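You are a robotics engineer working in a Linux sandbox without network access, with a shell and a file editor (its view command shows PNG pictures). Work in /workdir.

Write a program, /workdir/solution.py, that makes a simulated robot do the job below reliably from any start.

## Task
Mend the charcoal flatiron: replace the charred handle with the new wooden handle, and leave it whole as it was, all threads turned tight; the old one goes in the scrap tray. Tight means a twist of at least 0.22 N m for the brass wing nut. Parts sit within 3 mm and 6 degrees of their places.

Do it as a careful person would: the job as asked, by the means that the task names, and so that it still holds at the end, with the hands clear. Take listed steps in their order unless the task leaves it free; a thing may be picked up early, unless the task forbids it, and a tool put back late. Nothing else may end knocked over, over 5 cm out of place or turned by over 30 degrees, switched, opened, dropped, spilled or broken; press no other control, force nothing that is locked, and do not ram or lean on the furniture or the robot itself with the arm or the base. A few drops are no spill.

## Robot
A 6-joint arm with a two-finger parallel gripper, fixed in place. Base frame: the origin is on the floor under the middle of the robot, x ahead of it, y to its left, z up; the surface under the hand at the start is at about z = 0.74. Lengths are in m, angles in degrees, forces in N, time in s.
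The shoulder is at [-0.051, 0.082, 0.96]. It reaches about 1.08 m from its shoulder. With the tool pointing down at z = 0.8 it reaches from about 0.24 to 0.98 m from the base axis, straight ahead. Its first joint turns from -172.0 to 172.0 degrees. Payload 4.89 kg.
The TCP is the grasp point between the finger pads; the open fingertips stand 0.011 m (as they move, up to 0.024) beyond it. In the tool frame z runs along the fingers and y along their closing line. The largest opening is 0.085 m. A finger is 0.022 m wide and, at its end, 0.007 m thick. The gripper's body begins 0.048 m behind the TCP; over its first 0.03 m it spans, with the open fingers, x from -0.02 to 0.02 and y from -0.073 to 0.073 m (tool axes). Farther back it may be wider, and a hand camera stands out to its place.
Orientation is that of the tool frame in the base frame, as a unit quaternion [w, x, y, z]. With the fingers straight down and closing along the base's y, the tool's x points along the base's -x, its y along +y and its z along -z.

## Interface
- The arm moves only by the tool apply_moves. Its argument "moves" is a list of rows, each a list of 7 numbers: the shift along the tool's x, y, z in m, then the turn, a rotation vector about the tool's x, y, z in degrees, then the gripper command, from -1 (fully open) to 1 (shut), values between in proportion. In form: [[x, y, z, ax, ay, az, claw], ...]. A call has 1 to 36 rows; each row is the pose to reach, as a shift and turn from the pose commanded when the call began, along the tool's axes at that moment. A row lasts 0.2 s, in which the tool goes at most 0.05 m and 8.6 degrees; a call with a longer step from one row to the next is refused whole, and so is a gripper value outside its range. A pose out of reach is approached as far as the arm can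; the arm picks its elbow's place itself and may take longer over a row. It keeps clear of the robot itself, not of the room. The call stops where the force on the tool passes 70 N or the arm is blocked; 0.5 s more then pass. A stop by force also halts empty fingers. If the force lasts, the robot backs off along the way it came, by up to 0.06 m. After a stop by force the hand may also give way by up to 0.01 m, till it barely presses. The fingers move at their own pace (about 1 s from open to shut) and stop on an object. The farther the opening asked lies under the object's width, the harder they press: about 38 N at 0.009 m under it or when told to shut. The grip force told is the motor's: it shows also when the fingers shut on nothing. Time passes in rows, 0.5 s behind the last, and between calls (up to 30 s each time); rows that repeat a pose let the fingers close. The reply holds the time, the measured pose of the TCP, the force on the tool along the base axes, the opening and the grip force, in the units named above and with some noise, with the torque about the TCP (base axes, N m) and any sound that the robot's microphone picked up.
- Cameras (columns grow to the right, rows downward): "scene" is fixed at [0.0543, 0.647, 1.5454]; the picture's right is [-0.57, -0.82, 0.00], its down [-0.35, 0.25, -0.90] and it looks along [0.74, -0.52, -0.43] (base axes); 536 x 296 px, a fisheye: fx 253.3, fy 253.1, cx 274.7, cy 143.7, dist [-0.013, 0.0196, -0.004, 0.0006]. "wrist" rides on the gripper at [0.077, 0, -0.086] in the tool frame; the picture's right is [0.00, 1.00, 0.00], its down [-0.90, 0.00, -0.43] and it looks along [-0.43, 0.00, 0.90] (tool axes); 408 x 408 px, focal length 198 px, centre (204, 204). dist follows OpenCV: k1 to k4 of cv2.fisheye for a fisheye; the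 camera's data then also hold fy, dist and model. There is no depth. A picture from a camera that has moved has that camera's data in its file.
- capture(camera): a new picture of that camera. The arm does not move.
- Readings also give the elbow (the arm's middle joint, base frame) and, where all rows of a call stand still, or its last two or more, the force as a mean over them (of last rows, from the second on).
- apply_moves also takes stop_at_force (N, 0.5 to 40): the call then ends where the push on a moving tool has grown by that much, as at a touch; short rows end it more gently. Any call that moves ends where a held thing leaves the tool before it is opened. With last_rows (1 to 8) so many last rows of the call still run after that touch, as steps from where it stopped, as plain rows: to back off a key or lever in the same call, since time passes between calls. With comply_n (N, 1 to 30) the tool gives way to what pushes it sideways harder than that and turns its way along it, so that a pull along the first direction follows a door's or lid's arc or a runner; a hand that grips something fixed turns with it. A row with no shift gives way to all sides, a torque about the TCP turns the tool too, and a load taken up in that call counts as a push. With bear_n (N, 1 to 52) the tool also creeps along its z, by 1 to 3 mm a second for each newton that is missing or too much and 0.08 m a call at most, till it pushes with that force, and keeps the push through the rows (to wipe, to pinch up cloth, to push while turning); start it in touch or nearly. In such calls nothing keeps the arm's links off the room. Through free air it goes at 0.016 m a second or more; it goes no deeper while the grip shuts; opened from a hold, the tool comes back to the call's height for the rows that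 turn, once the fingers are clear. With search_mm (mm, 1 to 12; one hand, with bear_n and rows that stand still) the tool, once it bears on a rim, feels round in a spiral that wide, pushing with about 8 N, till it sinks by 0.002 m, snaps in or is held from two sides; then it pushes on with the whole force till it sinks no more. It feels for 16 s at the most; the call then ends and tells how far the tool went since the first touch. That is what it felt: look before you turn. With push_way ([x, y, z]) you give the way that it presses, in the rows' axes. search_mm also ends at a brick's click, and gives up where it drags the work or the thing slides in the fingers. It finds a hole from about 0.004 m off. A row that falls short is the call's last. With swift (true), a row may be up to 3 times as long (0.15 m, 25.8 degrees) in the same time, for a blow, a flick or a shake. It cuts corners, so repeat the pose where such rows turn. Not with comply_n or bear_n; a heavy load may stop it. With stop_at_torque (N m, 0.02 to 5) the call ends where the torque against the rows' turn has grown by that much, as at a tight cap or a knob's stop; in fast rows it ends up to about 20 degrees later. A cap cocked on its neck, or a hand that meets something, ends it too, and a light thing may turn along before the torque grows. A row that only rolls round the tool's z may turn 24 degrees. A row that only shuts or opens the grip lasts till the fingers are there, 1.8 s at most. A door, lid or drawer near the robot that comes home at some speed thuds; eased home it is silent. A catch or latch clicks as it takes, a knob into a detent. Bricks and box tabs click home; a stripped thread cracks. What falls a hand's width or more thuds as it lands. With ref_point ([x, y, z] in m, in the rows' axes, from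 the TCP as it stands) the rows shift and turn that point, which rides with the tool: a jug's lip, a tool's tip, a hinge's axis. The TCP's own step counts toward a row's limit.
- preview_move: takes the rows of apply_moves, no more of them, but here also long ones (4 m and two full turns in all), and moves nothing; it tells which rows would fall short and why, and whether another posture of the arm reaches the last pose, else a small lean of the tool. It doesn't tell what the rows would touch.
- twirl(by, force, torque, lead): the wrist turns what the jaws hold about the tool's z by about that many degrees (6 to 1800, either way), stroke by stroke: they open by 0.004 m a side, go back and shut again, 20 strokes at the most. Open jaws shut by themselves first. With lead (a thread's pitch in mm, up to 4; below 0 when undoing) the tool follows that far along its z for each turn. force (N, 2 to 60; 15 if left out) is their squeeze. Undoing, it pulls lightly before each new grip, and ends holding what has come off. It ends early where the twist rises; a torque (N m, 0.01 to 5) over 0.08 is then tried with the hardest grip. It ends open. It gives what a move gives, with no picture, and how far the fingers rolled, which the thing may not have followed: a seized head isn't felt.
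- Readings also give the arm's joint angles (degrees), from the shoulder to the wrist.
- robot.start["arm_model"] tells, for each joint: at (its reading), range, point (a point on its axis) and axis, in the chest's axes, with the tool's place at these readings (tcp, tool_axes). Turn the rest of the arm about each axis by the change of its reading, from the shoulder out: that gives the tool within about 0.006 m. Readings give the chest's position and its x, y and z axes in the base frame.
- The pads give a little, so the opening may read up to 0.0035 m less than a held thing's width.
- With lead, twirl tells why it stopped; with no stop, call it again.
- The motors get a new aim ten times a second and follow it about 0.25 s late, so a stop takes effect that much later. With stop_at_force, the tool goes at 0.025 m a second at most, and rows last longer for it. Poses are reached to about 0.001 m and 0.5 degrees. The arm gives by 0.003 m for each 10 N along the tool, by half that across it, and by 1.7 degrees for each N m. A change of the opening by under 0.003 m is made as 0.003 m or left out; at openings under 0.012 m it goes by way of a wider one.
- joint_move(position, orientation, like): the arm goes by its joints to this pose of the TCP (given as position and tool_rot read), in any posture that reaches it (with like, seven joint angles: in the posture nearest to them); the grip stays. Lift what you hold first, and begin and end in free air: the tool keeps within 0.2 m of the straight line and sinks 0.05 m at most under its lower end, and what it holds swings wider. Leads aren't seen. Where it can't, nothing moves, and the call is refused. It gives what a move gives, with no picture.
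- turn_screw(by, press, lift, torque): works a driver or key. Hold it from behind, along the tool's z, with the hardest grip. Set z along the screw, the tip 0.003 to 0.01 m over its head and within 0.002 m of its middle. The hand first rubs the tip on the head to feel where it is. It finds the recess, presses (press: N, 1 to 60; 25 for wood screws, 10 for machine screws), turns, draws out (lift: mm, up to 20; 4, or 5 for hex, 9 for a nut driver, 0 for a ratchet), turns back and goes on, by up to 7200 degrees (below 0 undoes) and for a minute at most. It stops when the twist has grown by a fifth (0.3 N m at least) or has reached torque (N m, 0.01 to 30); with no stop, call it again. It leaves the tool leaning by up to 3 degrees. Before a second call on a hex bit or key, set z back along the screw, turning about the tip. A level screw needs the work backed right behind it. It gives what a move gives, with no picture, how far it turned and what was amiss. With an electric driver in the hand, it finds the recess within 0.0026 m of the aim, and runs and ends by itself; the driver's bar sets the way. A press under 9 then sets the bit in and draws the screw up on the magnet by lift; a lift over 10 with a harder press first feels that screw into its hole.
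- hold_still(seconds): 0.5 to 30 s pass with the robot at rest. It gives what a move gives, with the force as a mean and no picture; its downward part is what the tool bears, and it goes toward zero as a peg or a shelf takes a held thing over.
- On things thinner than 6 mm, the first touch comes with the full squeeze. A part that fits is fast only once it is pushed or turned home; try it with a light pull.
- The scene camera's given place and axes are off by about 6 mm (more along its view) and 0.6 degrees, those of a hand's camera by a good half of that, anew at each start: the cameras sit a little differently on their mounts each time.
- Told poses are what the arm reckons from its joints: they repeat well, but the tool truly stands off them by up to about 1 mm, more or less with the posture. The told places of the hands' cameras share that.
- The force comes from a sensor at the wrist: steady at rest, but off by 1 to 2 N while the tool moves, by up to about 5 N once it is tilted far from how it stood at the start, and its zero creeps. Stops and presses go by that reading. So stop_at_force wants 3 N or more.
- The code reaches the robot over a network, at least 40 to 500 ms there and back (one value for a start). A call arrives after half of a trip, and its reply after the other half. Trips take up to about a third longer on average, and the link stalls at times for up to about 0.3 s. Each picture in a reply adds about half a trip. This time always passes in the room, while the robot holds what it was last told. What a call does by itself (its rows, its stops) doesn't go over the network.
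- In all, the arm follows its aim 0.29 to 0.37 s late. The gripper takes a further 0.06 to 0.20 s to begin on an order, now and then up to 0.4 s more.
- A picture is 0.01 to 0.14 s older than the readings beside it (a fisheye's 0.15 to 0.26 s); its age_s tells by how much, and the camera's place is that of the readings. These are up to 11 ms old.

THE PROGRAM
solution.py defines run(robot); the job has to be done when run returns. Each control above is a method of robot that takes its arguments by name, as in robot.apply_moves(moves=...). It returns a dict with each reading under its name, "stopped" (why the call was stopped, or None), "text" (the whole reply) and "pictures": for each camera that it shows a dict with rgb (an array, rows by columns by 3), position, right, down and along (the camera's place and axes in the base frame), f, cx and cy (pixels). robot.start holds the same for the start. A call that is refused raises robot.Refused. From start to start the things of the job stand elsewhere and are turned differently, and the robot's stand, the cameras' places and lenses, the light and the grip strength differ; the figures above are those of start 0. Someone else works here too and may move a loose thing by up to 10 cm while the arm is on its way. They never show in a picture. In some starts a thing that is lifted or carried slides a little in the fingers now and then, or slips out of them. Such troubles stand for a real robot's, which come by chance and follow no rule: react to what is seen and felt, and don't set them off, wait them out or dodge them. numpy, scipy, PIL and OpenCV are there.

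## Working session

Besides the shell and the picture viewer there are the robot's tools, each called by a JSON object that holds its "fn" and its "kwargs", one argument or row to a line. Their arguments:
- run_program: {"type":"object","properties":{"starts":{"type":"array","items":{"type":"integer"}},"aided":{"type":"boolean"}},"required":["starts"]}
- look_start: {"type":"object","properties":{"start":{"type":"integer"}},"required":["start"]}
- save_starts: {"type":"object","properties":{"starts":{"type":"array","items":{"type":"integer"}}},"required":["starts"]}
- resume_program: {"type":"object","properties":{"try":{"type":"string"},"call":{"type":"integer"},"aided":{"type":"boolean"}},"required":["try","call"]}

Start 0 reads:
t: 0.0
position: [0.2614, 0.4953, 1.1457]
tool_rot: [0.0, 0.001, 1.0, -0.001]
contact_force: [-0.2, 0.1, 0.0]
moment: [-0.01, -0.03, 0.0]
opening: 0.0852
grip_force: 0.1
joint angles: [53.4, 3.5, 0.0, 86.0, 89.4, 90.0, 53.5]
elbow: [0.0701, 0.025, 1.3842]
chest position: [0.0, -0.0002, 0.96]
chest axes: [[1.0, -0.0002, 0.0], [0.0002, 1.0, 0.0], [0.0, 0.0, 1.0]]
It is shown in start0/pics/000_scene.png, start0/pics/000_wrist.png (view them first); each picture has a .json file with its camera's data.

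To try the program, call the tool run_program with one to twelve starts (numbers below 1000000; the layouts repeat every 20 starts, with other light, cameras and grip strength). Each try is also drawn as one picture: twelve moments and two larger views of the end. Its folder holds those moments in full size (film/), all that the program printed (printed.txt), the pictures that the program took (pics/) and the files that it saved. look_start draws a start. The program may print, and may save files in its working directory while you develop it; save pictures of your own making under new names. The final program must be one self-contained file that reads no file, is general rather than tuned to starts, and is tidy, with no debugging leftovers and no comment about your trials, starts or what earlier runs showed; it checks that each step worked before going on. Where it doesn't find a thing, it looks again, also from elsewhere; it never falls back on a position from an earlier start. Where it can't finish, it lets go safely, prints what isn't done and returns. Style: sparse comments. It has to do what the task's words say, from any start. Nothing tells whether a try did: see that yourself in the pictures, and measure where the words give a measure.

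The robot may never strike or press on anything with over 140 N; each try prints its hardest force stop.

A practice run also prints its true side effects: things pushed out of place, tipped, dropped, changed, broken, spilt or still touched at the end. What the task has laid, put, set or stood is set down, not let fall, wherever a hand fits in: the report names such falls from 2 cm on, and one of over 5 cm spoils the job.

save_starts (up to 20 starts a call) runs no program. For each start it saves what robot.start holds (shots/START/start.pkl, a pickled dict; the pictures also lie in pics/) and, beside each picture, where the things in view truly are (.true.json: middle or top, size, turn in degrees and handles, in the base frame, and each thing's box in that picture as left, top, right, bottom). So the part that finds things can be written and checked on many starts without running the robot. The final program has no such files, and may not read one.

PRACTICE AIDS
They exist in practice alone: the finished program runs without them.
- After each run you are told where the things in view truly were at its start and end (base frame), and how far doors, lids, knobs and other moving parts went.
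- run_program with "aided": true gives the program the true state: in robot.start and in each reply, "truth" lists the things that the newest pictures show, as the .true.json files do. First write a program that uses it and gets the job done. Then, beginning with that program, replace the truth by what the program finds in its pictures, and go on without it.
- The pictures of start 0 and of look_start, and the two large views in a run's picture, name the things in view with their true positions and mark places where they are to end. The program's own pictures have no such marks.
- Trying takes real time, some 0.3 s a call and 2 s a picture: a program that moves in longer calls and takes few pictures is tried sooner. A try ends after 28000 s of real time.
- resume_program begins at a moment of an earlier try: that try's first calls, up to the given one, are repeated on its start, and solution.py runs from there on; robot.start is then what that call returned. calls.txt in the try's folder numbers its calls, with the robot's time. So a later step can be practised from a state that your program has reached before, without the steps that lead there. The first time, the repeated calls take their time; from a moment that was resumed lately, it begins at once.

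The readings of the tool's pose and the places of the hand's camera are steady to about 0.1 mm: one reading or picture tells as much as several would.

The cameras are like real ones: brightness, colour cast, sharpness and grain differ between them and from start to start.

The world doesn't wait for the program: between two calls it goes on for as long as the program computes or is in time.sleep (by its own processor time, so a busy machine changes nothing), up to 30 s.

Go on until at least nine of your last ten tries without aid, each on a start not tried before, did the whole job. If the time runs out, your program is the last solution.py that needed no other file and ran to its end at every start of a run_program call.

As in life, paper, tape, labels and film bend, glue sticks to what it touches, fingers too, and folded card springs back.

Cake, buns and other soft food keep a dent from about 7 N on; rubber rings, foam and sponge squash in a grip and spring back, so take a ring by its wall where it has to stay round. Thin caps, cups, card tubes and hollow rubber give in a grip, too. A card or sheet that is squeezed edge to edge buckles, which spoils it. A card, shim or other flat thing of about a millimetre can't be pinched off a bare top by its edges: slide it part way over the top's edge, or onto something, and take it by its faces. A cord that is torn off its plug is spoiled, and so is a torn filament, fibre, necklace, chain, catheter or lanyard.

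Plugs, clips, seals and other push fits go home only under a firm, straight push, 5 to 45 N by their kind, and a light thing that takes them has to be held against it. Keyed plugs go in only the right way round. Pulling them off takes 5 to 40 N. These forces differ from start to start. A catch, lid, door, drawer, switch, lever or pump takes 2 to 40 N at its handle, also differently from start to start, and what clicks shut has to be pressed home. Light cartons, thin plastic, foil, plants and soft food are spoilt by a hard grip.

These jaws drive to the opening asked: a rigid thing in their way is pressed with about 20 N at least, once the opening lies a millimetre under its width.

```bash
cd /workdir; ls -laR . | head -50; cat start0/pics/*.json; nproc; free -g; python3 -V; pip list 2>/dev/null
```

```text
.:
total 16
drwxr-xr-x  4 agent agent 4096 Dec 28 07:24 .
drwxr-xr-x 22 root  root  4096 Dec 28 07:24 ..
drwxr-xr-x  2 agent agent 4096 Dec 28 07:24 pics
drwxr-xr-x  3 agent agent 4096 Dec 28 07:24 start0

./pics:
total 8
drwxr-xr-x 2 agent agent 4096 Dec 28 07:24 .
drwxr-xr-x 4 agent agent 4096 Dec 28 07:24 ..

./start0:
total 12
drwxr-xr-x 3 agent agent 4096 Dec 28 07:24 .
drwxr-xr-x 4 agent agent 4096 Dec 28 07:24 ..
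drwxr-xr-x 2 agent agent 4096 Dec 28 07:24 pics

./start0/pics:
total 444
drwxr-xr-x 2 agent agent   4096 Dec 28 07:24 .
drwxr-xr-x 3 agent agent   4096 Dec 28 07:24 ..
-rw-r--r-- 1 agent agent    272 Jan  1  1970 000_scene.json
-rw-r--r-- 1 agent agent 225212 Jan  1  1970 000_scene.png
-rw-r--r-- 1 agent agent    196 Jan  1  1970 000_wrist.json
-rw-r--r-- 1 agent agent 210281 Jan  1  1970 000_wrist.png
{"position": [0.0543, 0.647, 1.5454], "right": [-0.5721, -0.8202, 0.0], "down": [-0.3525, 0.2458, -0.903], "along": [0.7406, -0.5166, -0.4297], "f": 253.3, "cx": 274.7, "cy": 143.7, "fy": 253.1, "dist": [-0.013, 0.0196, -0.004, 0.0006], "model": "fisheye", "age_s": 0.188}{"position": [0.1839, 0.4953, 1.2313], "right": [0.001, 1.0, -0.0011], "down": [0.9022, -0.0004, 0.4314], "along": [0.4313, -0.0014, -0.9022], "f": 198.2, "cx": 204.0, "cy": 204.0, "age_s": 0.027}2
               total        used        free      shared  buff/cache   available
Mem:               3           0           3           0           0           3
Swap:              0           0           0
Python 3.13.15
```

View /workdir/start0/pics/000_scene.png

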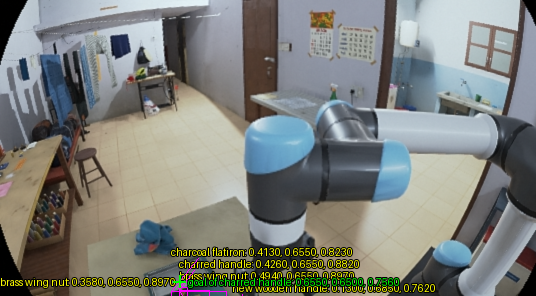

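View /workdir/start0/pics/000_wrist.png

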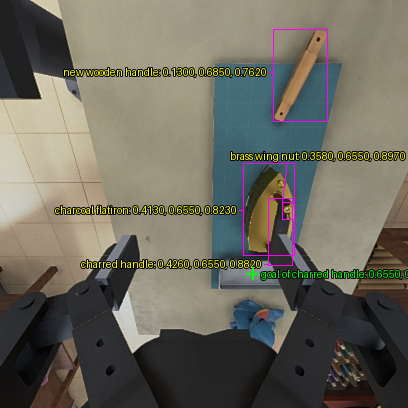

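{"fn": "save_starts", "kwargs": {
  "starts": [0,1,2,3,4,5,6,7,8,9,10,11,12,13,14,15,16,17,18,19]
}}

```text
shots/0: start.pkl, pics/000_scene.true.json, pics/000_wrist.true.json
shots/1: start.pkl, pics/000_scene.true.json, pics/000_wrist.true.json
shots/2: start.pkl, pics/000_scene.true.json, pics/000_wrist.true.json
shots/3: start.pkl, pics/000_scene.true.json, pics/000_wrist.true.json
shots/4: start.pkl, pics/000_scene.true.json, pics/000_wrist.true.json
shots/5: start.pkl, pics/000_scene.true.json, pics/000_wrist.true.json
shots/6: start.pkl, pics/000_scene.true.json, pics/000_wrist.true.json
shots/7: start.pkl, pics/000_scene.true.json, pics/000_wrist.true.json
shots/8: start.pkl, pics/000_scene.true.json, pics/000_wrist.true.json
shots/9: start.pkl, pics/000_scene.true.json, pics/000_wrist.true.json
shots/10: start.pkl, pics/000_scene.true.json, pics/000_wrist.true.json
shots/11: start.pkl, pics/000_scene.true.json, pics/000_wrist.true.json
shots/12: start.pkl, pics/000_scene.true.json, pics/000_wrist.true.json
shots/13: start.pkl, pics/000_scene.true.json, pics/000_wrist.true.json
shots/14: start.pkl, pics/000_scene.true.json, pics/000_wrist.true.json
shots/15: start.pkl, pics/000_scene.true.json, pics/000_wrist.true.json
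shots/16: start.pkl, pics/000_scene.true.json, pics/000_wrist.true.json
shots/17: start.pkl, pics/000_scene.true.json, pics/000_wrist.true.json
shots/18: start.pkl, pics/000_scene.true.json, pics/000_wrist.true.json
shots/19: start.pkl, pics/000_scene.true.json, pics/000_wrist.true.json
```

{"fn": "look_start", "kwargs": {
  "start": 1
}}

```text
t: 0.0
position: [0.5005, -0.2525, 1.165]
tool_rot: [0.0, 0.0, 1.0, 0.0]
contact_force: [0.1, 0.2, -0.3]
moment: [-0.02, 0.01, 0.0]
opening: 0.0852
grip_force: 0.1
joint angles: [-45.1, -0.2, 0.0, 87.0, 86.8, 90.0, -45.1]
elbow: [0.0639, 0.006, 1.385]
chest position: [-0.0001, -0.0, 0.96]
chest axes: [[1.0, 0.0, 0.0], [0.0, 1.0, 0.0], [0.0, 0.0, 1.0]]
pictures: runs/002_start1/pics/000_scene.png, runs/002_start1/pics/000_wrist.png
```

```bash
cd /workdir; ls shots/0 shots/0/pics; cat shots/0/pics/000_wrist.true.json; echo; cat shots/0/pics/000_scene.true.json; python3 -c "
import pickle
s=pickle.load(open('shots/0/start.pkl','rb'))
for k,v in s.items():
    if k!='pictures': print(k,':',v)
for k,v in s['pictures'].items():
    print(k,{a:(b if a!='rgb' else b.shape) for a,b in v.items()})
"; python3 -c "
import numpy, scipy, cv2, PIL; print(numpy.__version__, scipy.__version__, cv2.__version__, PIL.__version__)"; python3 -c "import matplotlib" ; python3 -c "import torch"; which gcc g++ cc
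```

```text
shots/0:
pics
start.pkl

shots/0/pics:
000_scene.json
000_scene.png
000_scene.true.json
000_wrist.json
000_wrist.png
000_wrist.true.json
{"time_s": 0.0, "things": [{"name": "new wooden handle", "centre": [0.13, 0.685, 0.762], "size": [0.162, 0.028, 0.021], "yaw": 159.0, "tilt": 0, "foot_top_z": [0.752, 0.773], "box": [273, 29, 327, 121]}, {"name": "brass wing nut", "centre": [0.358, 0.655, 0.897], "size": [0.036, 0.016, 0.019], "yaw": 0.0, "tilt": 0, "foot_top_z": [0.888, 0.907], "box": [282, 202, 292, 219]}, {"name": "brass wing nut", "centre": [0.494, 0.655, 0.897], "size": [0.036, 0.016, 0.019], "yaw": 0.0, "tilt": 0, "foot_top_z": [0.888, 0.907]}, {"name": "charred handle", "centre": [0.426, 0.655, 0.882], "size": [0.162, 0.028, 0.021], "yaw": 0.0, "tilt": 0, "foot_top_z": [0.872, 0.893], "box": [268, 198, 292, 265]}, {"name": "scrap", "top": [0.655, 0.65, 0.756], "size": [0.114, 0.214], "yaw": 0.0}, {"name": "charcoal flatiron", "centre": [0.413, 0.655, 0.823], "size": [0.215, 0.106, 0.143], "yaw": 0.0, "tilt": 0, "foot_top_z": [0.752, 0.895], "box": [243, 163, 294, 255]}]}
{"time_s": 0.0, "things": [{"name": "new wooden handle", "centre": [0.13, 0.685, 0.762], "size": [0.162, 0.028, 0.021], "yaw": 159.0, "tilt": 0, "foot_top_z": [0.752, 0.773], "box": [232, 388, 252, 433]}, {"name": "brass wing nut", "centre": [0.358, 0.655, 0.897], "size": [0.036, 0.016, 0.019], "yaw": 0.0, "tilt": 0, "foot_top_z": [0.888, 0.907], "box": [198, 325, 207, 337]}, {"name": "brass wing nut", "centre": [0.494, 0.655, 0.897], "size": [0.036, 0.016, 0.019], "yaw": 0.0, "tilt": 0, "foot_top_z": [0.888, 0.907], "box": [179, 287, 187, 298]}, {"name": "charred handle", "centre": [0.426, 0.655, 0.882], "size": [0.162, 0.028, 0.021], "yaw": 0.0, "tilt": 0, "foot_top_z": [0.872, 0.893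], "box": [179, 290, 209, 340]}, {"name": "scrap", "top": [0.655, 0.65, 0.756], "size": [0.114, 0.214], "yaw": 0.0}, {"name": "charcoal flatiron", "centre": [0.413, 0.655, 0.823], "size": [0.215, 0.106, 0.143], "yaw": 0.0, "tilt": 0, "foot_top_z": [0.752, 0.895], "box": [171, 291, 226, 363]}]}stopped : None
text : t: 0.0
position: [0.2614, 0.4953, 1.1457]
tool_rot: [0.0, 0.001, 1.0, -0.001]
contact_force: [-0.2, 0.1, 0.0]
moment: [-0.01, -0.03, 0.0]
opening: 0.0852
grip_force: 0.1
joint angles: [53.4, 3.5, 0.0, 86.0, 89.4, 90.0, 53.5]
elbow: [0.0701, 0.025, 1.3842]
chest position: [0.0, -0.0002, 0.96]
chest axes: [[1.0, -0.0002, 0.0], [0.0002, 1.0, 0.0], [0.0, 0.0, 1.0]]
t : 0.0
position : [0.2614, 0.4953, 1.1457]
tool_rot : [0.0, 0.001, 1.0, -0.001]
contact_force : [-0.2, 0.1, 0.0]
moment : [-0.01, -0.03, 0.0]
opening : 0.0852
grip_force : 0.1
joint angles : [53.4, 3.5, 0.0, 86.0, 89.4, 90.0, 53.5]
elbow : [0.0701, 0.025, 1.3842]
chest position : [0.0, -0.0002, 0.96]
chest axes : [[1.0, -0.0002, 0.0], [0.0002, 1.0, 0.0], [0.0, 0.0, 1.0]]
arm_model : {'at': [53.4, 3.49, 0.0, 86.0, 89.43, 90.04, 53.48], 'range': [[-170.0, 170.0], [-95.0, 112.0], [0.0, 0.0], [2.0, 164.0], [-66.0, 273.0], [-170.0, 170.0], [-175.0, 175.0]], 'point': [[0.06, 0.0, 0.0], [-0.0508, 0.0823, 0.0], [-0.0508, 0.0823, 0.0], [0.0698, 0.025, 0.4242], [0.3035, 0.3397, 0.4277], [0.2015, 0.4154, 0.4277], [0.2611, 0.4955, 0.3276]], 'axis': [[0.0, 0.0, 1.0], [-0.8029, 0.5962, 0.0], [0.0, 0.0, 0.0], [-0.8029, 0.5962, 0.0], [0.8029, -0.5962, 0.0], [-0.5962, -0.8029, 0.001], [0.0, -0.0012, -1.0]], 'slides': [False, False, False, False, False, False, False], 'tcp': [0.2611, 0.4954, 0.1856], 'tool_axes': [[-1.0, 0.0013, 0.0], [0.0013, 1.0, -0.0012], [0.0, -0.0012, -1.0]]}
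scene {'position': array([0.0543, 0.647 , 1.5454]), 'right': array([-0.5721, -0.8202,  0.    ]), 'down': array([-0.3525,  0.2458, -0.903 ]), 'along': array([ 0.7406, -0.5166, -0.4297]), 'f': 253.3, 'cx': 274.7, 'cy': 143.7, 'fy': 253.1, 'dist': array([-0.013 ,  0.0196, -0.004 ,  0.0006]), 'model': 'fisheye', 'age_s': 0.188, 'rgb': (296, 536, 3)}
wrist {'position': array([0.1839, 0.4953, 1.2313]), 'right': array([ 0.001 ,  1.    , -0.0011]), 'down': array([ 9.022e-01, -4.000e-04,  4.314e-01]), 'along': array([ 0.4313, -0.0014, -0.9022]), 'f': 198.2, 'cx': 204.0, 'cy': 204.0, 'age_s': 0.027, 'rgb': (408, 408, 3)}
2.3.5 1.16.1 4.12.0 12.3.0Traceback (most recent call last):
  File "<string>", line 1, in <module>
    import matplotlib
ModuleNotFoundError: No module named 'matplotlib'
Traceback (most recent call last):
  File "<string>", line 1, in <module>
    import torch
ModuleNotFoundError: No module named 'torch'
which: no gcc in (/usr/local/sbin:/usr/local/bin:/usr/sbin:/usr/bin:/sbin:/bin)
which: no g++ in (/usr/local/sbin:/usr/local/bin:/usr/sbin:/usr/bin:/sbin:/bin)
which: no cc in (/usr/local/sbin:/usr/local/bin:/usr/sbin:/usr/bin:/sbin:/bin)
```

```bash
cd /workdir; mkdir -p my; python3 -c "
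import pickle, numpy as np, cv2
ims=[];sc=[]
for i in range(20):
    s=pickle.load(open(f'shots/{i}/start.pkl','rb'))
    im=s['pictures']['wrist']['rgb'][:,:,::-1].copy()
    print(i,im.shape,s['pictures']['wrist']['f'],s['position'],s['tool_rot'], s['pictures']['scene']['rgb'].shape, s['pictures']['scene']['position'])
    im=cv2.resize(im,(408,408))
    cv2.putText(im,str(i),(5,20),0,0.7,(0,0,255),2)
    ims.append(im)
    sc.append(cv2.resize(s['pictures']['scene']['rgb'][:,:,::-1].copy(),(536,296)))
cv2.imwrite('my/w0.png',np.vstack([np.hstack(ims[r*4:r*4+4]) for r in range(3)]))
cv2.imwrite('my/w1.png',np.vstack([np.hstack(ims[r*4:r*4+4]) for r in range(3,5)]))
cv2.imwrite('my/s0.png',np.vstack([np.hstack(sc[r*4:r*4+4]) for r in range(5)]))
"
```

```text
0 (408, 408, 3) 198.2 [0.2614, 0.4953, 1.1457] [0.0, 0.001, 1.0, -0.001] (296, 536, 3) [0.0543 0.647  1.5454]
1 (408, 408, 3) 198.2 [0.5005, -0.2525, 1.165] [0.0, 0.0, 1.0, 0.0] (296, 536, 3) [0.4035 0.6468 1.3845]
2 (408, 408, 3) 198.2 [0.3146, 0.3414, 1.1687] [0.0, 0.0, 1.0, 0.0] (296, 536, 3) [ 0.2241 -0.6473  1.5447]
3 (408, 408, 3) 198.2 [0.2286, 0.542, 1.1156] [0.0, 0.0, 1.0, 0.0] (296, 536, 3) [0.4006 0.4982 1.3824]
4 (408, 408, 3) 198.2 [0.0619, 0.4482, 1.1754] [-0.001, 0.0, 1.0, 0.0] (296, 536, 3) [0.4017 0.6472 1.543 ]
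5 (408, 408, 3) 198.2 [0.5337, 0.324, 1.1439] [0.0, 0.0, 1.0, 0.001] (296, 536, 3) [0.2189 0.4991 1.5423]
6 (408, 408, 3) 198.2 [0.2786, 0.4164, 1.0987] [0.0, 0.0, 1.0, 0.0] (296, 536, 3) [0.2253 0.6504 1.3853]
7 (408, 408, 3) 198.2 [0.0773, 0.6077, 1.0907] [0.0, 0.0, 1.0, 0.0] (296, 536, 3) [ 0.0535 -0.4969  1.3843]
8 (408, 408, 3) 198.2 [0.4116, 0.3804, 1.1829] [0.0, 0.0, 1.0, 0.0] (296, 536, 3) [0.4034 0.6454 1.3866]
9 (408, 408, 3) 198.2 [0.1072, 0.5405, 1.159] [0.0, 0.0, 1.0, 0.0] (296, 536, 3) [ 0.0477 -0.4962  1.3842]
10 (408, 408, 3) 198.2 [0.0292, 0.4876, 1.151] [-0.001, 0.001, 1.0, 0.001] (296, 536, 3) [0.22   0.5037 1.5434]
11 (408, 408, 3) 198.2 [0.4384, 0.1942, 1.1303] [0.0, 0.0, 1.0, 0.0] (296, 536, 3) [ 0.3954 -0.6463  1.3826]
12 (408, 408, 3) 198.2 [0.0959, 0.4645, 1.188] [0.0, 0.001, 1.0, 0.0] (296, 536, 3) [0.3981 0.6484 1.5426]
13 (408, 408, 3) 198.2 [0.4272, 0.2034, 1.1375] [0.0, 0.0, 1.0, 0.001] (296, 536, 3) [0.2213 0.6493 1.5423]
14 (408, 408, 3) 198.2 [0.3785, 0.2413, 1.0878] [0.002, 0.001, 1.0, 0.001] (296, 536, 3) [0.0554 0.6502 1.3857]
15 (408, 408, 3) 198.2 [0.401, 0.1742, 1.0878] [0.0, 0.0, 1.0, 0.0] (296, 536, 3) [0.223  0.6503 1.5413]
16 (408, 408, 3) 198.2 [0.5096, 0.1763, 1.1183] [0.0, 0.0, 1.0, 0.0] (296, 536, 3) [ 0.2178 -0.6458  1.5446]
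17 (408, 408, 3) 198.2 [0.2185, 0.5162, 1.184] [0.0, 0.0, 1.0, 0.0] (296, 536, 3) [ 0.3977 -0.6468  1.5437]
18 (408, 408, 3) 198.2 [0.171, 0.4078, 1.1032] [0.0, 0.001, 1.0, 0.001] (296, 536, 3) [0.3996 0.6511 1.5422]
19 (408, 408, 3) 198.2 [0.3454, 0.2763, 1.1525] [0.0, 0.0, 1.0, 0.001] (296, 536, 3) [0.2239 0.5023 1.5442]
```

View /workdir/my/w0.png

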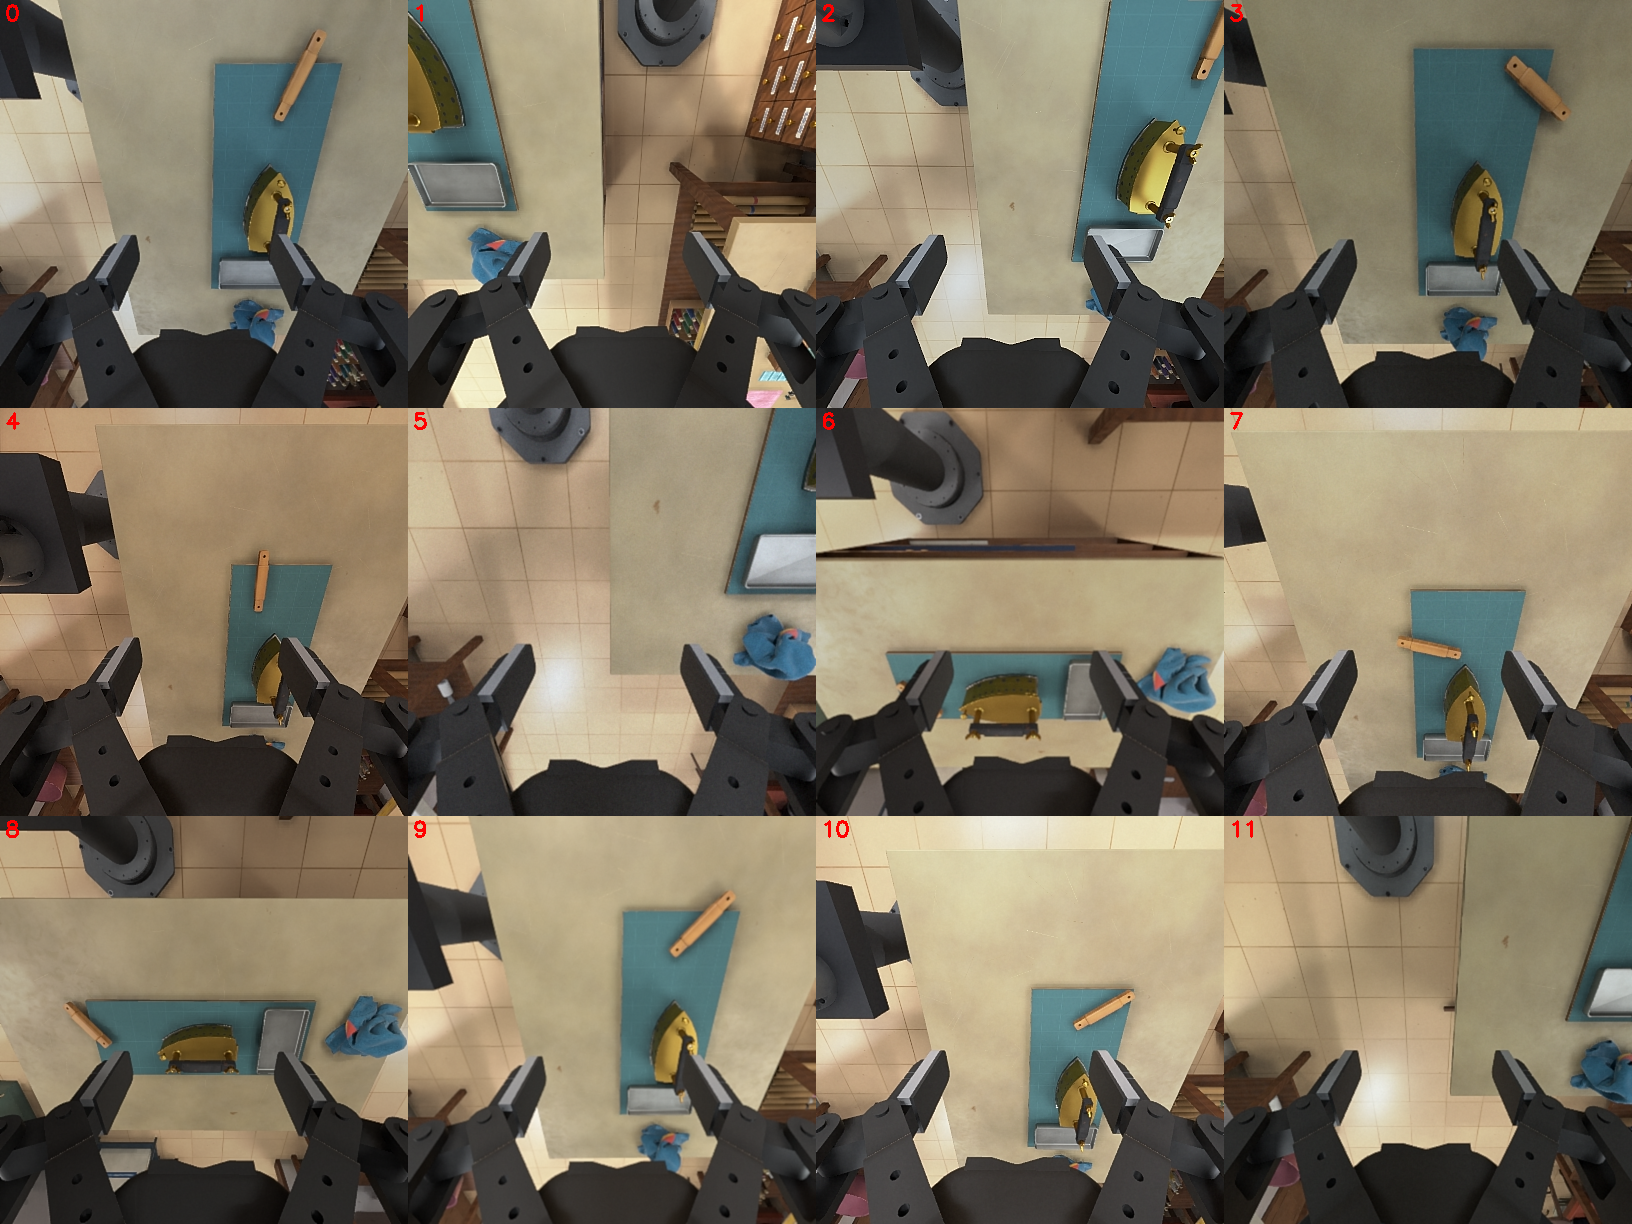

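View /workdir/my/w1.png

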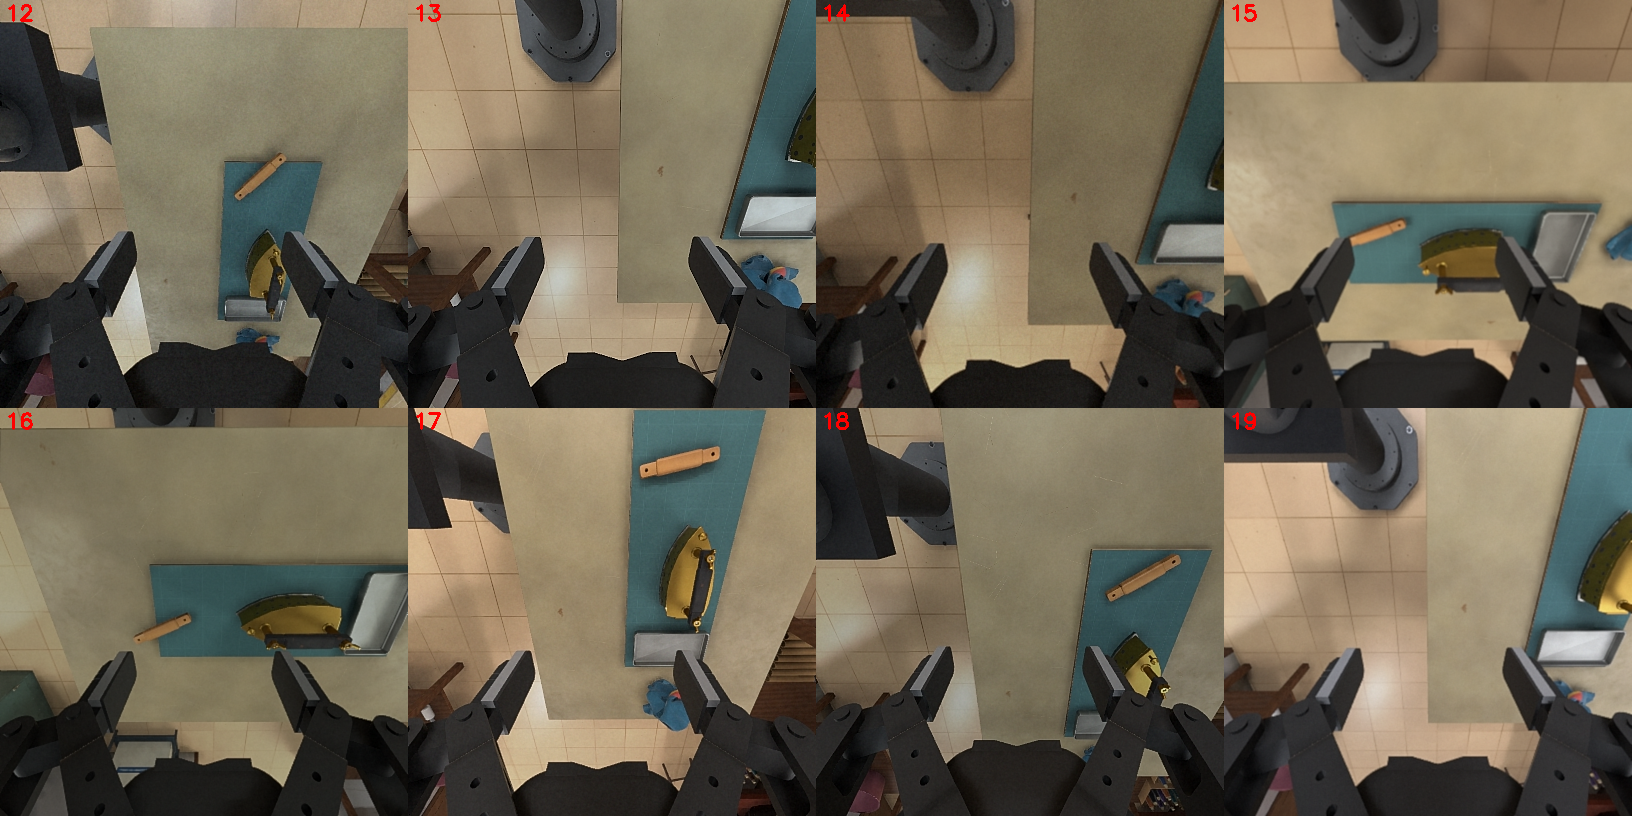

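View /workdir/my/s0.png

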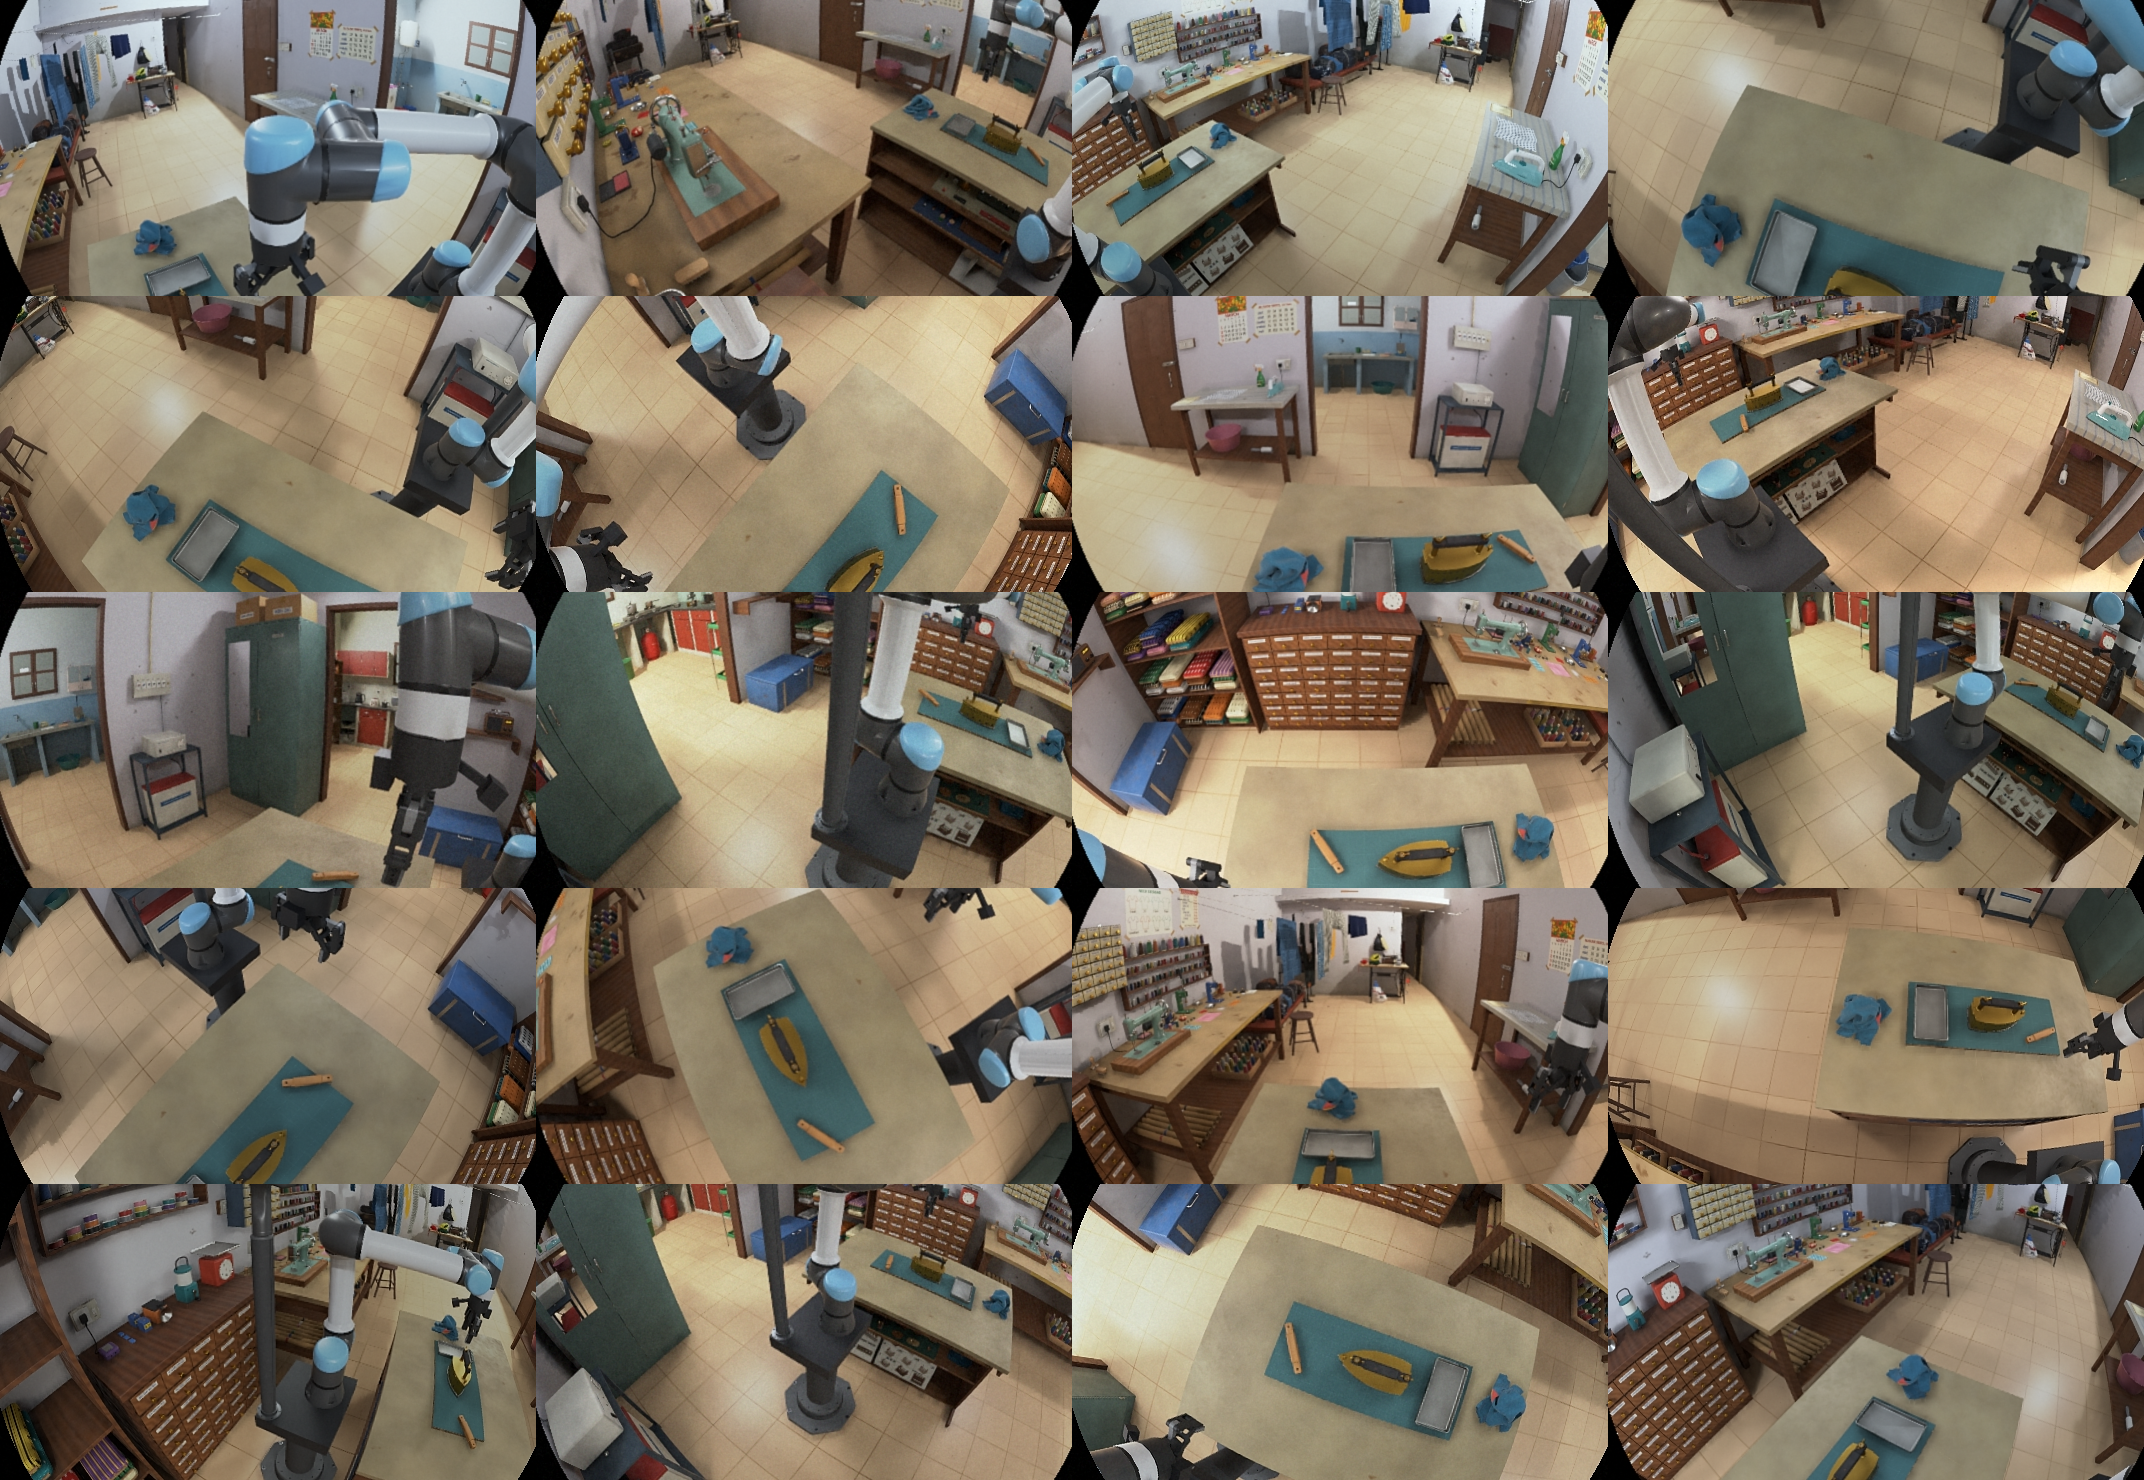

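```bash
cd /workdir; python3 -c "
import json,pickle
for i in range(20):
    th={}
    L=[]
    for c in ['wrist','scene']:
        for t in json.load(open(f'shots/{i}/pics/000_{c}.true.json'))['things']:
            t.pop('box',None)
            if t not in L: L.append(t)
    s=pickle.load(open(f'shots/{i}/start.pkl','rb'))
    print('---',i,s['position'],s['joint angles'])
    for t in sorted(L,key=lambda t:t['name']): print('  ',*t.values())
"
```

```text
--- 0 [0.2614, 0.4953, 1.1457] [53.4, 3.5, 0.0, 86.0, 89.4, 90.0, 53.5]
   brass wing nut [0.358, 0.655, 0.897] [0.036, 0.016, 0.019] 0.0 0 [0.888, 0.907]
   brass wing nut [0.494, 0.655, 0.897] [0.036, 0.016, 0.019] 0.0 0 [0.888, 0.907]
   charcoal flatiron [0.413, 0.655, 0.823] [0.215, 0.106, 0.143] 0.0 0 [0.752, 0.895]
   charred handle [0.426, 0.655, 0.882] [0.162, 0.028, 0.021] 0.0 0 [0.872, 0.893]
   new wooden handle [0.13, 0.685, 0.762] [0.162, 0.028, 0.021] 159.0 0 [0.752, 0.773]
   scrap [0.655, 0.65, 0.756] [0.114, 0.214] 0.0
--- 1 [0.5005, -0.2525, 1.165] [-45.1, -0.2, 0.0, 87.0, 86.8, 90.0, -45.1]
   charred handle [0.376, -0.645, 0.882] [0.162, 0.028, 0.021] 0.0 0 [0.872, 0.893]
   new wooden handle [0.143, -0.736, 0.762] [0.162, 0.028, 0.021] -45.0 0 [0.752, 0.773]
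   scrap [0.605, -0.65, 0.756] [0.114, 0.214] 0.0
--- 2 [0.3146, 0.3414, 1.1687] [35.0, -11.7, 0.0, 96.6, 84.9, 90.0, 35.0]
   brass wing nut [0.308, 0.655, 0.897] [0.036, 0.016, 0.019] 0.0 0 [0.888, 0.907]
   brass wing nut [0.444, 0.655, 0.897] [0.036, 0.016, 0.019] 0.0 0 [0.888, 0.907]
   charred handle [0.376, 0.655, 0.882] [0.162, 0.028, 0.021] 0.0 0 [0.872, 0.893]
   new wooden handle [0.099, 0.731, 0.762] [0.162, 0.028, 0.021] -7.0 0 [0.752, 0.773]
   scrap [0.605, 0.65, 0.756] [0.114, 0.214] 0.0
--- 3 [0.2286, 0.542, 1.1156] [59.1, 8.2, 0.0, 85.2, 93.3, 90.0, 59.1]
   brass wing nut [0.308, 0.655, 0.897] [0.036, 0.016, 0.019] 0.0 0 [0.888, 0.907]
   brass wing nut [0.444, 0.655, 0.897] [0.036, 0.016, 0.019] 0.0 0 [0.888, 0.907]
   charcoal flatiron [0.363, 0.655, 0.823] [0.215, 0.106, 0.143] 0.0 0 [0.752, 0.895]
   charred handle [0.376, 0.655, 0.882] [0.162, 0.028, 0.021] 0.0 0 [0.872, 0.893]
   new wooden handle [0.118, 0.757, 0.762] [0.162, 0.028, 0.021] -125.0 0 [0.752, 0.773]
   scrap [0.605, 0.65, 0.756] [0.114, 0.214] 0.0
   teal work board [0.37, 0.645, 0.746] [0.64, 0.26, 0.012] 0.0 0 [0.74, 0.752]
--- 4 [0.0619, 0.4482, 1.1754] [72.3, -8.4, 0.0, 93.0, 84.5, 89.9, 72.3]
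   brass wing nut [0.358, 0.655, 0.897] [0.036, 0.016, 0.019] 0.0 0 [0.888, 0.907]
   brass wing nut [0.494, 0.655, 0.897] [0.036, 0.016, 0.019] 0.0 0 [0.888, 0.907]
   charred handle [0.426, 0.655, 0.882] [0.162, 0.028, 0.021] 0.0 0 [0.872, 0.893]
   new wooden handle [0.145, 0.592, 0.762] [0.162, 0.028, 0.021] 1.0 0 [0.752, 0.773]
   scrap [0.655, 0.65, 0.756] [0.114, 0.214] 0.0
--- 5 [0.5337, 0.324, 1.1439] [20.9, 8.9, 0.0, 80.2, 89.2, 90.0, 20.8]
   brass wing nut [0.258, 0.755, 0.897] [0.036, 0.016, 0.019] 0.0 0 [0.888, 0.907]
   brass wing nut [0.394, 0.755, 0.897] [0.036, 0.016, 0.019] 0.0 0 [0.888, 0.907]
   charred handle [0.326, 0.755, 0.882] [0.162, 0.028, 0.021] 0.0 0 [0.872, 0.893]
   new wooden handle [0.069, 0.74, 0.762] [0.162, 0.028, 0.021] -135.0 0 [0.752, 0.773]
   scrap [0.555, 0.75, 0.756] [0.114, 0.214] 0.0
--- 6 [0.2786, 0.4164, 1.0987] [45.7, -5.3, 0.0, 101.5, 96.2, 90.0, 45.7]
   brass wing nut [0.645, 0.308, 0.897] [0.036, 0.016, 0.019] 90.0 0 [0.888, 0.907]
   brass wing nut [0.645, 0.444, 0.897] [0.036, 0.016, 0.019] 90.0 0 [0.888, 0.907]
   charred handle [0.645, 0.376, 0.882] [0.162, 0.028, 0.021] 90.0 0 [0.872, 0.893]
   new wooden handle [0.688, 0.116, 0.762] [0.162, 0.028, 0.021] 36.0 0 [0.752, 0.773]
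   scrap [0.65, 0.605, 0.756] [0.114, 0.214] 90.0
--- 7 [0.0773, 0.6077, 1.0907] [75.7, 14.0, 0.0, 81.8, 95.8, 90.0, 75.6]
   brass wing nut [0.408, 0.705, 0.897] [0.036, 0.016, 0.019] 0.0 0 [0.888, 0.907]
   brass wing nut [0.544, 0.705, 0.897] [0.036, 0.016, 0.019] 0.0 0 [0.888, 0.907]
   charred handle [0.476, 0.705, 0.882] [0.162, 0.028, 0.021] 0.0 0 [0.872, 0.893]
   new wooden handle [0.297, 0.609, 0.762] [0.162, 0.028, 0.021] 76.0 0 [0.752, 0.773]
   scrap [0.705, 0.7, 0.756] [0.114, 0.214] 0.0
--- 8 [0.4116, 0.3804, 1.1829] [32.2, 1.4, 0.0, 82.7, 84.1, 90.0, 32.3]
   brass wing nut [0.645, 0.308, 0.897] [0.036, 0.016, 0.019] 90.0 0 [0.888, 0.907]
   brass wing nut [0.645, 0.444, 0.897] [0.036, 0.016, 0.019] 90.0 0 [0.888, 0.907]
   charred handle [0.645, 0.376, 0.882] [0.162, 0.028, 0.021] 90.0 0 [0.872, 0.893]
   new wooden handle [0.597, 0.046, 0.762] [0.162, 0.028, 0.021] 40.0 11 [0.74, 0.784]
   scrap [0.65, 0.605, 0.756] [0.114, 0.214] 90.0
--- 9 [0.1072, 0.5405, 1.159] [70.7, 4.6, 0.0, 82.8, 87.5, 90.0, 70.7]
   brass wing nut [0.258, 0.705, 0.897] [0.036, 0.016, 0.019] 0.0 0 [0.888, 0.907]
   brass wing nut [0.394, 0.705, 0.897] [0.036, 0.016, 0.019] 0.0 0 [0.888, 0.907]
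   charred handle [0.326, 0.705, 0.882] [0.162, 0.028, 0.021] 0.0 0 [0.872, 0.893]
   new wooden handle [0.03, 0.737, 0.762] [0.162, 0.028, 0.021] 137.0 0 [0.752, 0.773]
   scrap [0.555, 0.7, 0.756] [0.114, 0.214] 0.0
--- 10 [0.0292, 0.4876, 1.151] [77.7, -3.0, 0.0, 91.8, 88.8, 89.9, 77.7]
   brass wing nut [0.358, 0.655, 0.897] [0.036, 0.016, 0.019] 0.0 0 [0.888, 0.907]
   brass wing nut [0.494, 0.655, 0.897] [0.036, 0.016, 0.019] 0.0 0 [0.888, 0.907]
   charred handle [0.426, 0.655, 0.882] [0.162, 0.028, 0.021] 0.0 0 [0.872, 0.893]
   new wooden handle [0.156, 0.701, 0.762] [0.162, 0.028, 0.021] -55.0 0 [0.752, 0.773]
   scrap [0.655, 0.65, 0.756] [0.114, 0.214] 0.0
--- 11 [0.4384, 0.1942, 1.1303] [8.8, -12.0, 0.0, 102.5, 90.5, 90.0, 8.8]
   charred handle [0.276, 0.705, 0.882] [0.162, 0.028, 0.021] 0.0 0 [0.872, 0.893]
   new wooden handle [0.012, 0.747, 0.762] [0.162, 0.028, 0.021] 50.0 0 [0.752, 0.773]
   scrap [0.505, 0.7, 0.756] [0.114, 0.214] 0.0
--- 12 [0.0959, 0.4645, 1.188] [68.9, -5.8, 0.0, 88.9, 83.1, 90.0, 68.9]
   brass wing nut [0.408, 0.655, 0.897] [0.036, 0.016, 0.019] 0.0 0 [0.888, 0.907]
   brass wing nut [0.544, 0.655, 0.897] [0.036, 0.016, 0.019] 0.0 0 [0.888, 0.907]
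   charred handle [0.476, 0.655, 0.882] [0.162, 0.028, 0.021] 0.0 0 [0.872, 0.893]
   new wooden handle [0.189, 0.608, 0.762] [0.162, 0.028, 0.021] -44.0 0 [0.752, 0.773]
   scrap [0.705, 0.65, 0.756] [0.114, 0.214] 0.0
--- 13 [0.4272, 0.2034, 1.1375] [10.3, -12.8, 0.0, 102.1, 89.2, 89.9, 10.3]
   charred handle [0.376, 0.655, 0.882] [0.162, 0.028, 0.021] 0.0 0 [0.872, 0.893]
   new wooden handle [0.098, 0.683, 0.762] [0.162, 0.028, 0.021] 28.0 0 [0.752, 0.773]
   scrap [0.605, 0.65, 0.756] [0.114, 0.214] 0.0
--- 14 [0.3785, 0.2413, 1.0878] [17.6, -15.6, 0.0, 111.4, 96.0, 90.0, 17.7]
   brass wing nut [0.308, 0.705, 0.897] [0.036, 0.016, 0.019] 0.0 0 [0.888, 0.907]
   brass wing nut [0.444, 0.705, 0.897] [0.036, 0.016, 0.019] 0.0 0 [0.888, 0.907]
   charred handle [0.376, 0.705, 0.882] [0.162, 0.028, 0.021] 0.0 0 [0.872, 0.893]
   new wooden handle [0.103, 0.769, 0.762] [0.162, 0.028, 0.021] 12.0 0 [0.752, 0.773]
   scrap [0.605, 0.7, 0.756] [0.114, 0.214] 0.0
--- 15 [0.401, 0.1742, 1.0878] [6.6, -18.1, 0.0, 113.0, 95.0, 90.0, 6.6]
   brass wing nut [0.645, 0.208, 0.897] [0.036, 0.016, 0.019] 90.0 0 [0.888, 0.907]
   charcoal flatiron [0.645, 0.262, 0.823] [0.215, 0.106, 0.143] 90.0 0 [0.752, 0.895]
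   charred handle [0.645, 0.276, 0.882] [0.162, 0.028, 0.021] 90.0 0 [0.872, 0.893]
   new wooden handle [0.601, 0.046, 0.762] [0.162, 0.028, 0.021] 112.0 0 [0.752, 0.773]
   scrap [0.65, 0.505, 0.756] [0.114, 0.214] 90.0
   teal work board [0.655, 0.27, 0.746] [0.64, 0.26, 0.012] 90.0 0 [0.74, 0.752]
--- 16 [0.5096, 0.1763, 1.1183] [5.3, -3.7, 0.0, 97.2, 93.5, 90.0, 5.3]
   brass wing nut [0.645, 0.308, 0.897] [0.036, 0.016, 0.019] 90.0 0 [0.888, 0.907]
   brass wing nut [0.645, 0.444, 0.897] [0.036, 0.016, 0.019] 90.0 0 [0.888, 0.907]
   charcoal flatiron [0.645, 0.362, 0.823] [0.215, 0.106, 0.143] 90.0 0 [0.752, 0.895]
   charred handle [0.645, 0.376, 0.882] [0.162, 0.028, 0.021] 90.0 0 [0.872, 0.893]
   new wooden handle [0.687, 0.066, 0.762] [0.162, 0.028, 0.021] 115.0 0 [0.752, 0.773]
   scrap [0.65, 0.605, 0.756] [0.114, 0.214] 90.0
   teal work board [0.655, 0.37, 0.746] [0.64, 0.26, 0.012] 90.0 0 [0.74, 0.752]
--- 17 [0.2185, 0.5162, 1.184] [58.6, 4.5, 0.0, 79.3, 83.8, 90.0, 58.6]
   brass wing nut [0.208, 0.705, 0.897] [0.036, 0.016, 0.019] 0.0 0 [0.888, 0.907]
   brass wing nut [0.344, 0.705, 0.897] [0.036, 0.016, 0.019] 0.0 0 [0.888, 0.907]
   charcoal flatiron [0.262, 0.705, 0.823] [0.215, 0.106, 0.143] 0.0 0 [0.752, 0.895]
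   charred handle [0.276, 0.705, 0.882] [0.162, 0.028, 0.021] 0.0 0 [0.872, 0.893]
   new wooden handle [0.037, 0.662, 0.762] [0.162, 0.028, 0.021] 102.0 0 [0.752, 0.773]
   scrap [0.505, 0.7, 0.756] [0.114, 0.214] 0.0
--- 18 [0.171, 0.4078, 1.1032] [56.3, -12.3, 0.0, 106.7, 94.5, 90.0, 56.4]
   brass wing nut [0.408, 0.705, 0.897] [0.036, 0.016, 0.019] 0.0 0 [0.888, 0.907]
   charred handle [0.476, 0.705, 0.882] [0.162, 0.028, 0.021] 0.0 0 [0.872, 0.893]
   new wooden handle [0.212, 0.681, 0.762] [0.162, 0.028, 0.021] 124.0 0 [0.752, 0.773]
   scrap [0.705, 0.7, 0.756] [0.114, 0.214] 0.0
--- 19 [0.3454, 0.2763, 1.1525] [24.3, -16.1, 0.0, 102.3, 86.3, 89.9, 24.3]
   brass wing nut [0.308, 0.705, 0.897] [0.036, 0.016, 0.019] 0.0 0 [0.888, 0.907]
   brass wing nut [0.444, 0.705, 0.897] [0.036, 0.016, 0.019] 0.0 0 [0.888, 0.907]
   charred handle [0.376, 0.705, 0.882] [0.162, 0.028, 0.021] 0.0 0 [0.872, 0.893]
   new wooden handle [0.108, 0.741, 0.762] [0.162, 0.028, 0.021] -53.0 0 [0.752, 0.773]
   scrap [0.605, 0.7, 0.756] [0.114, 0.214] 0.0
```

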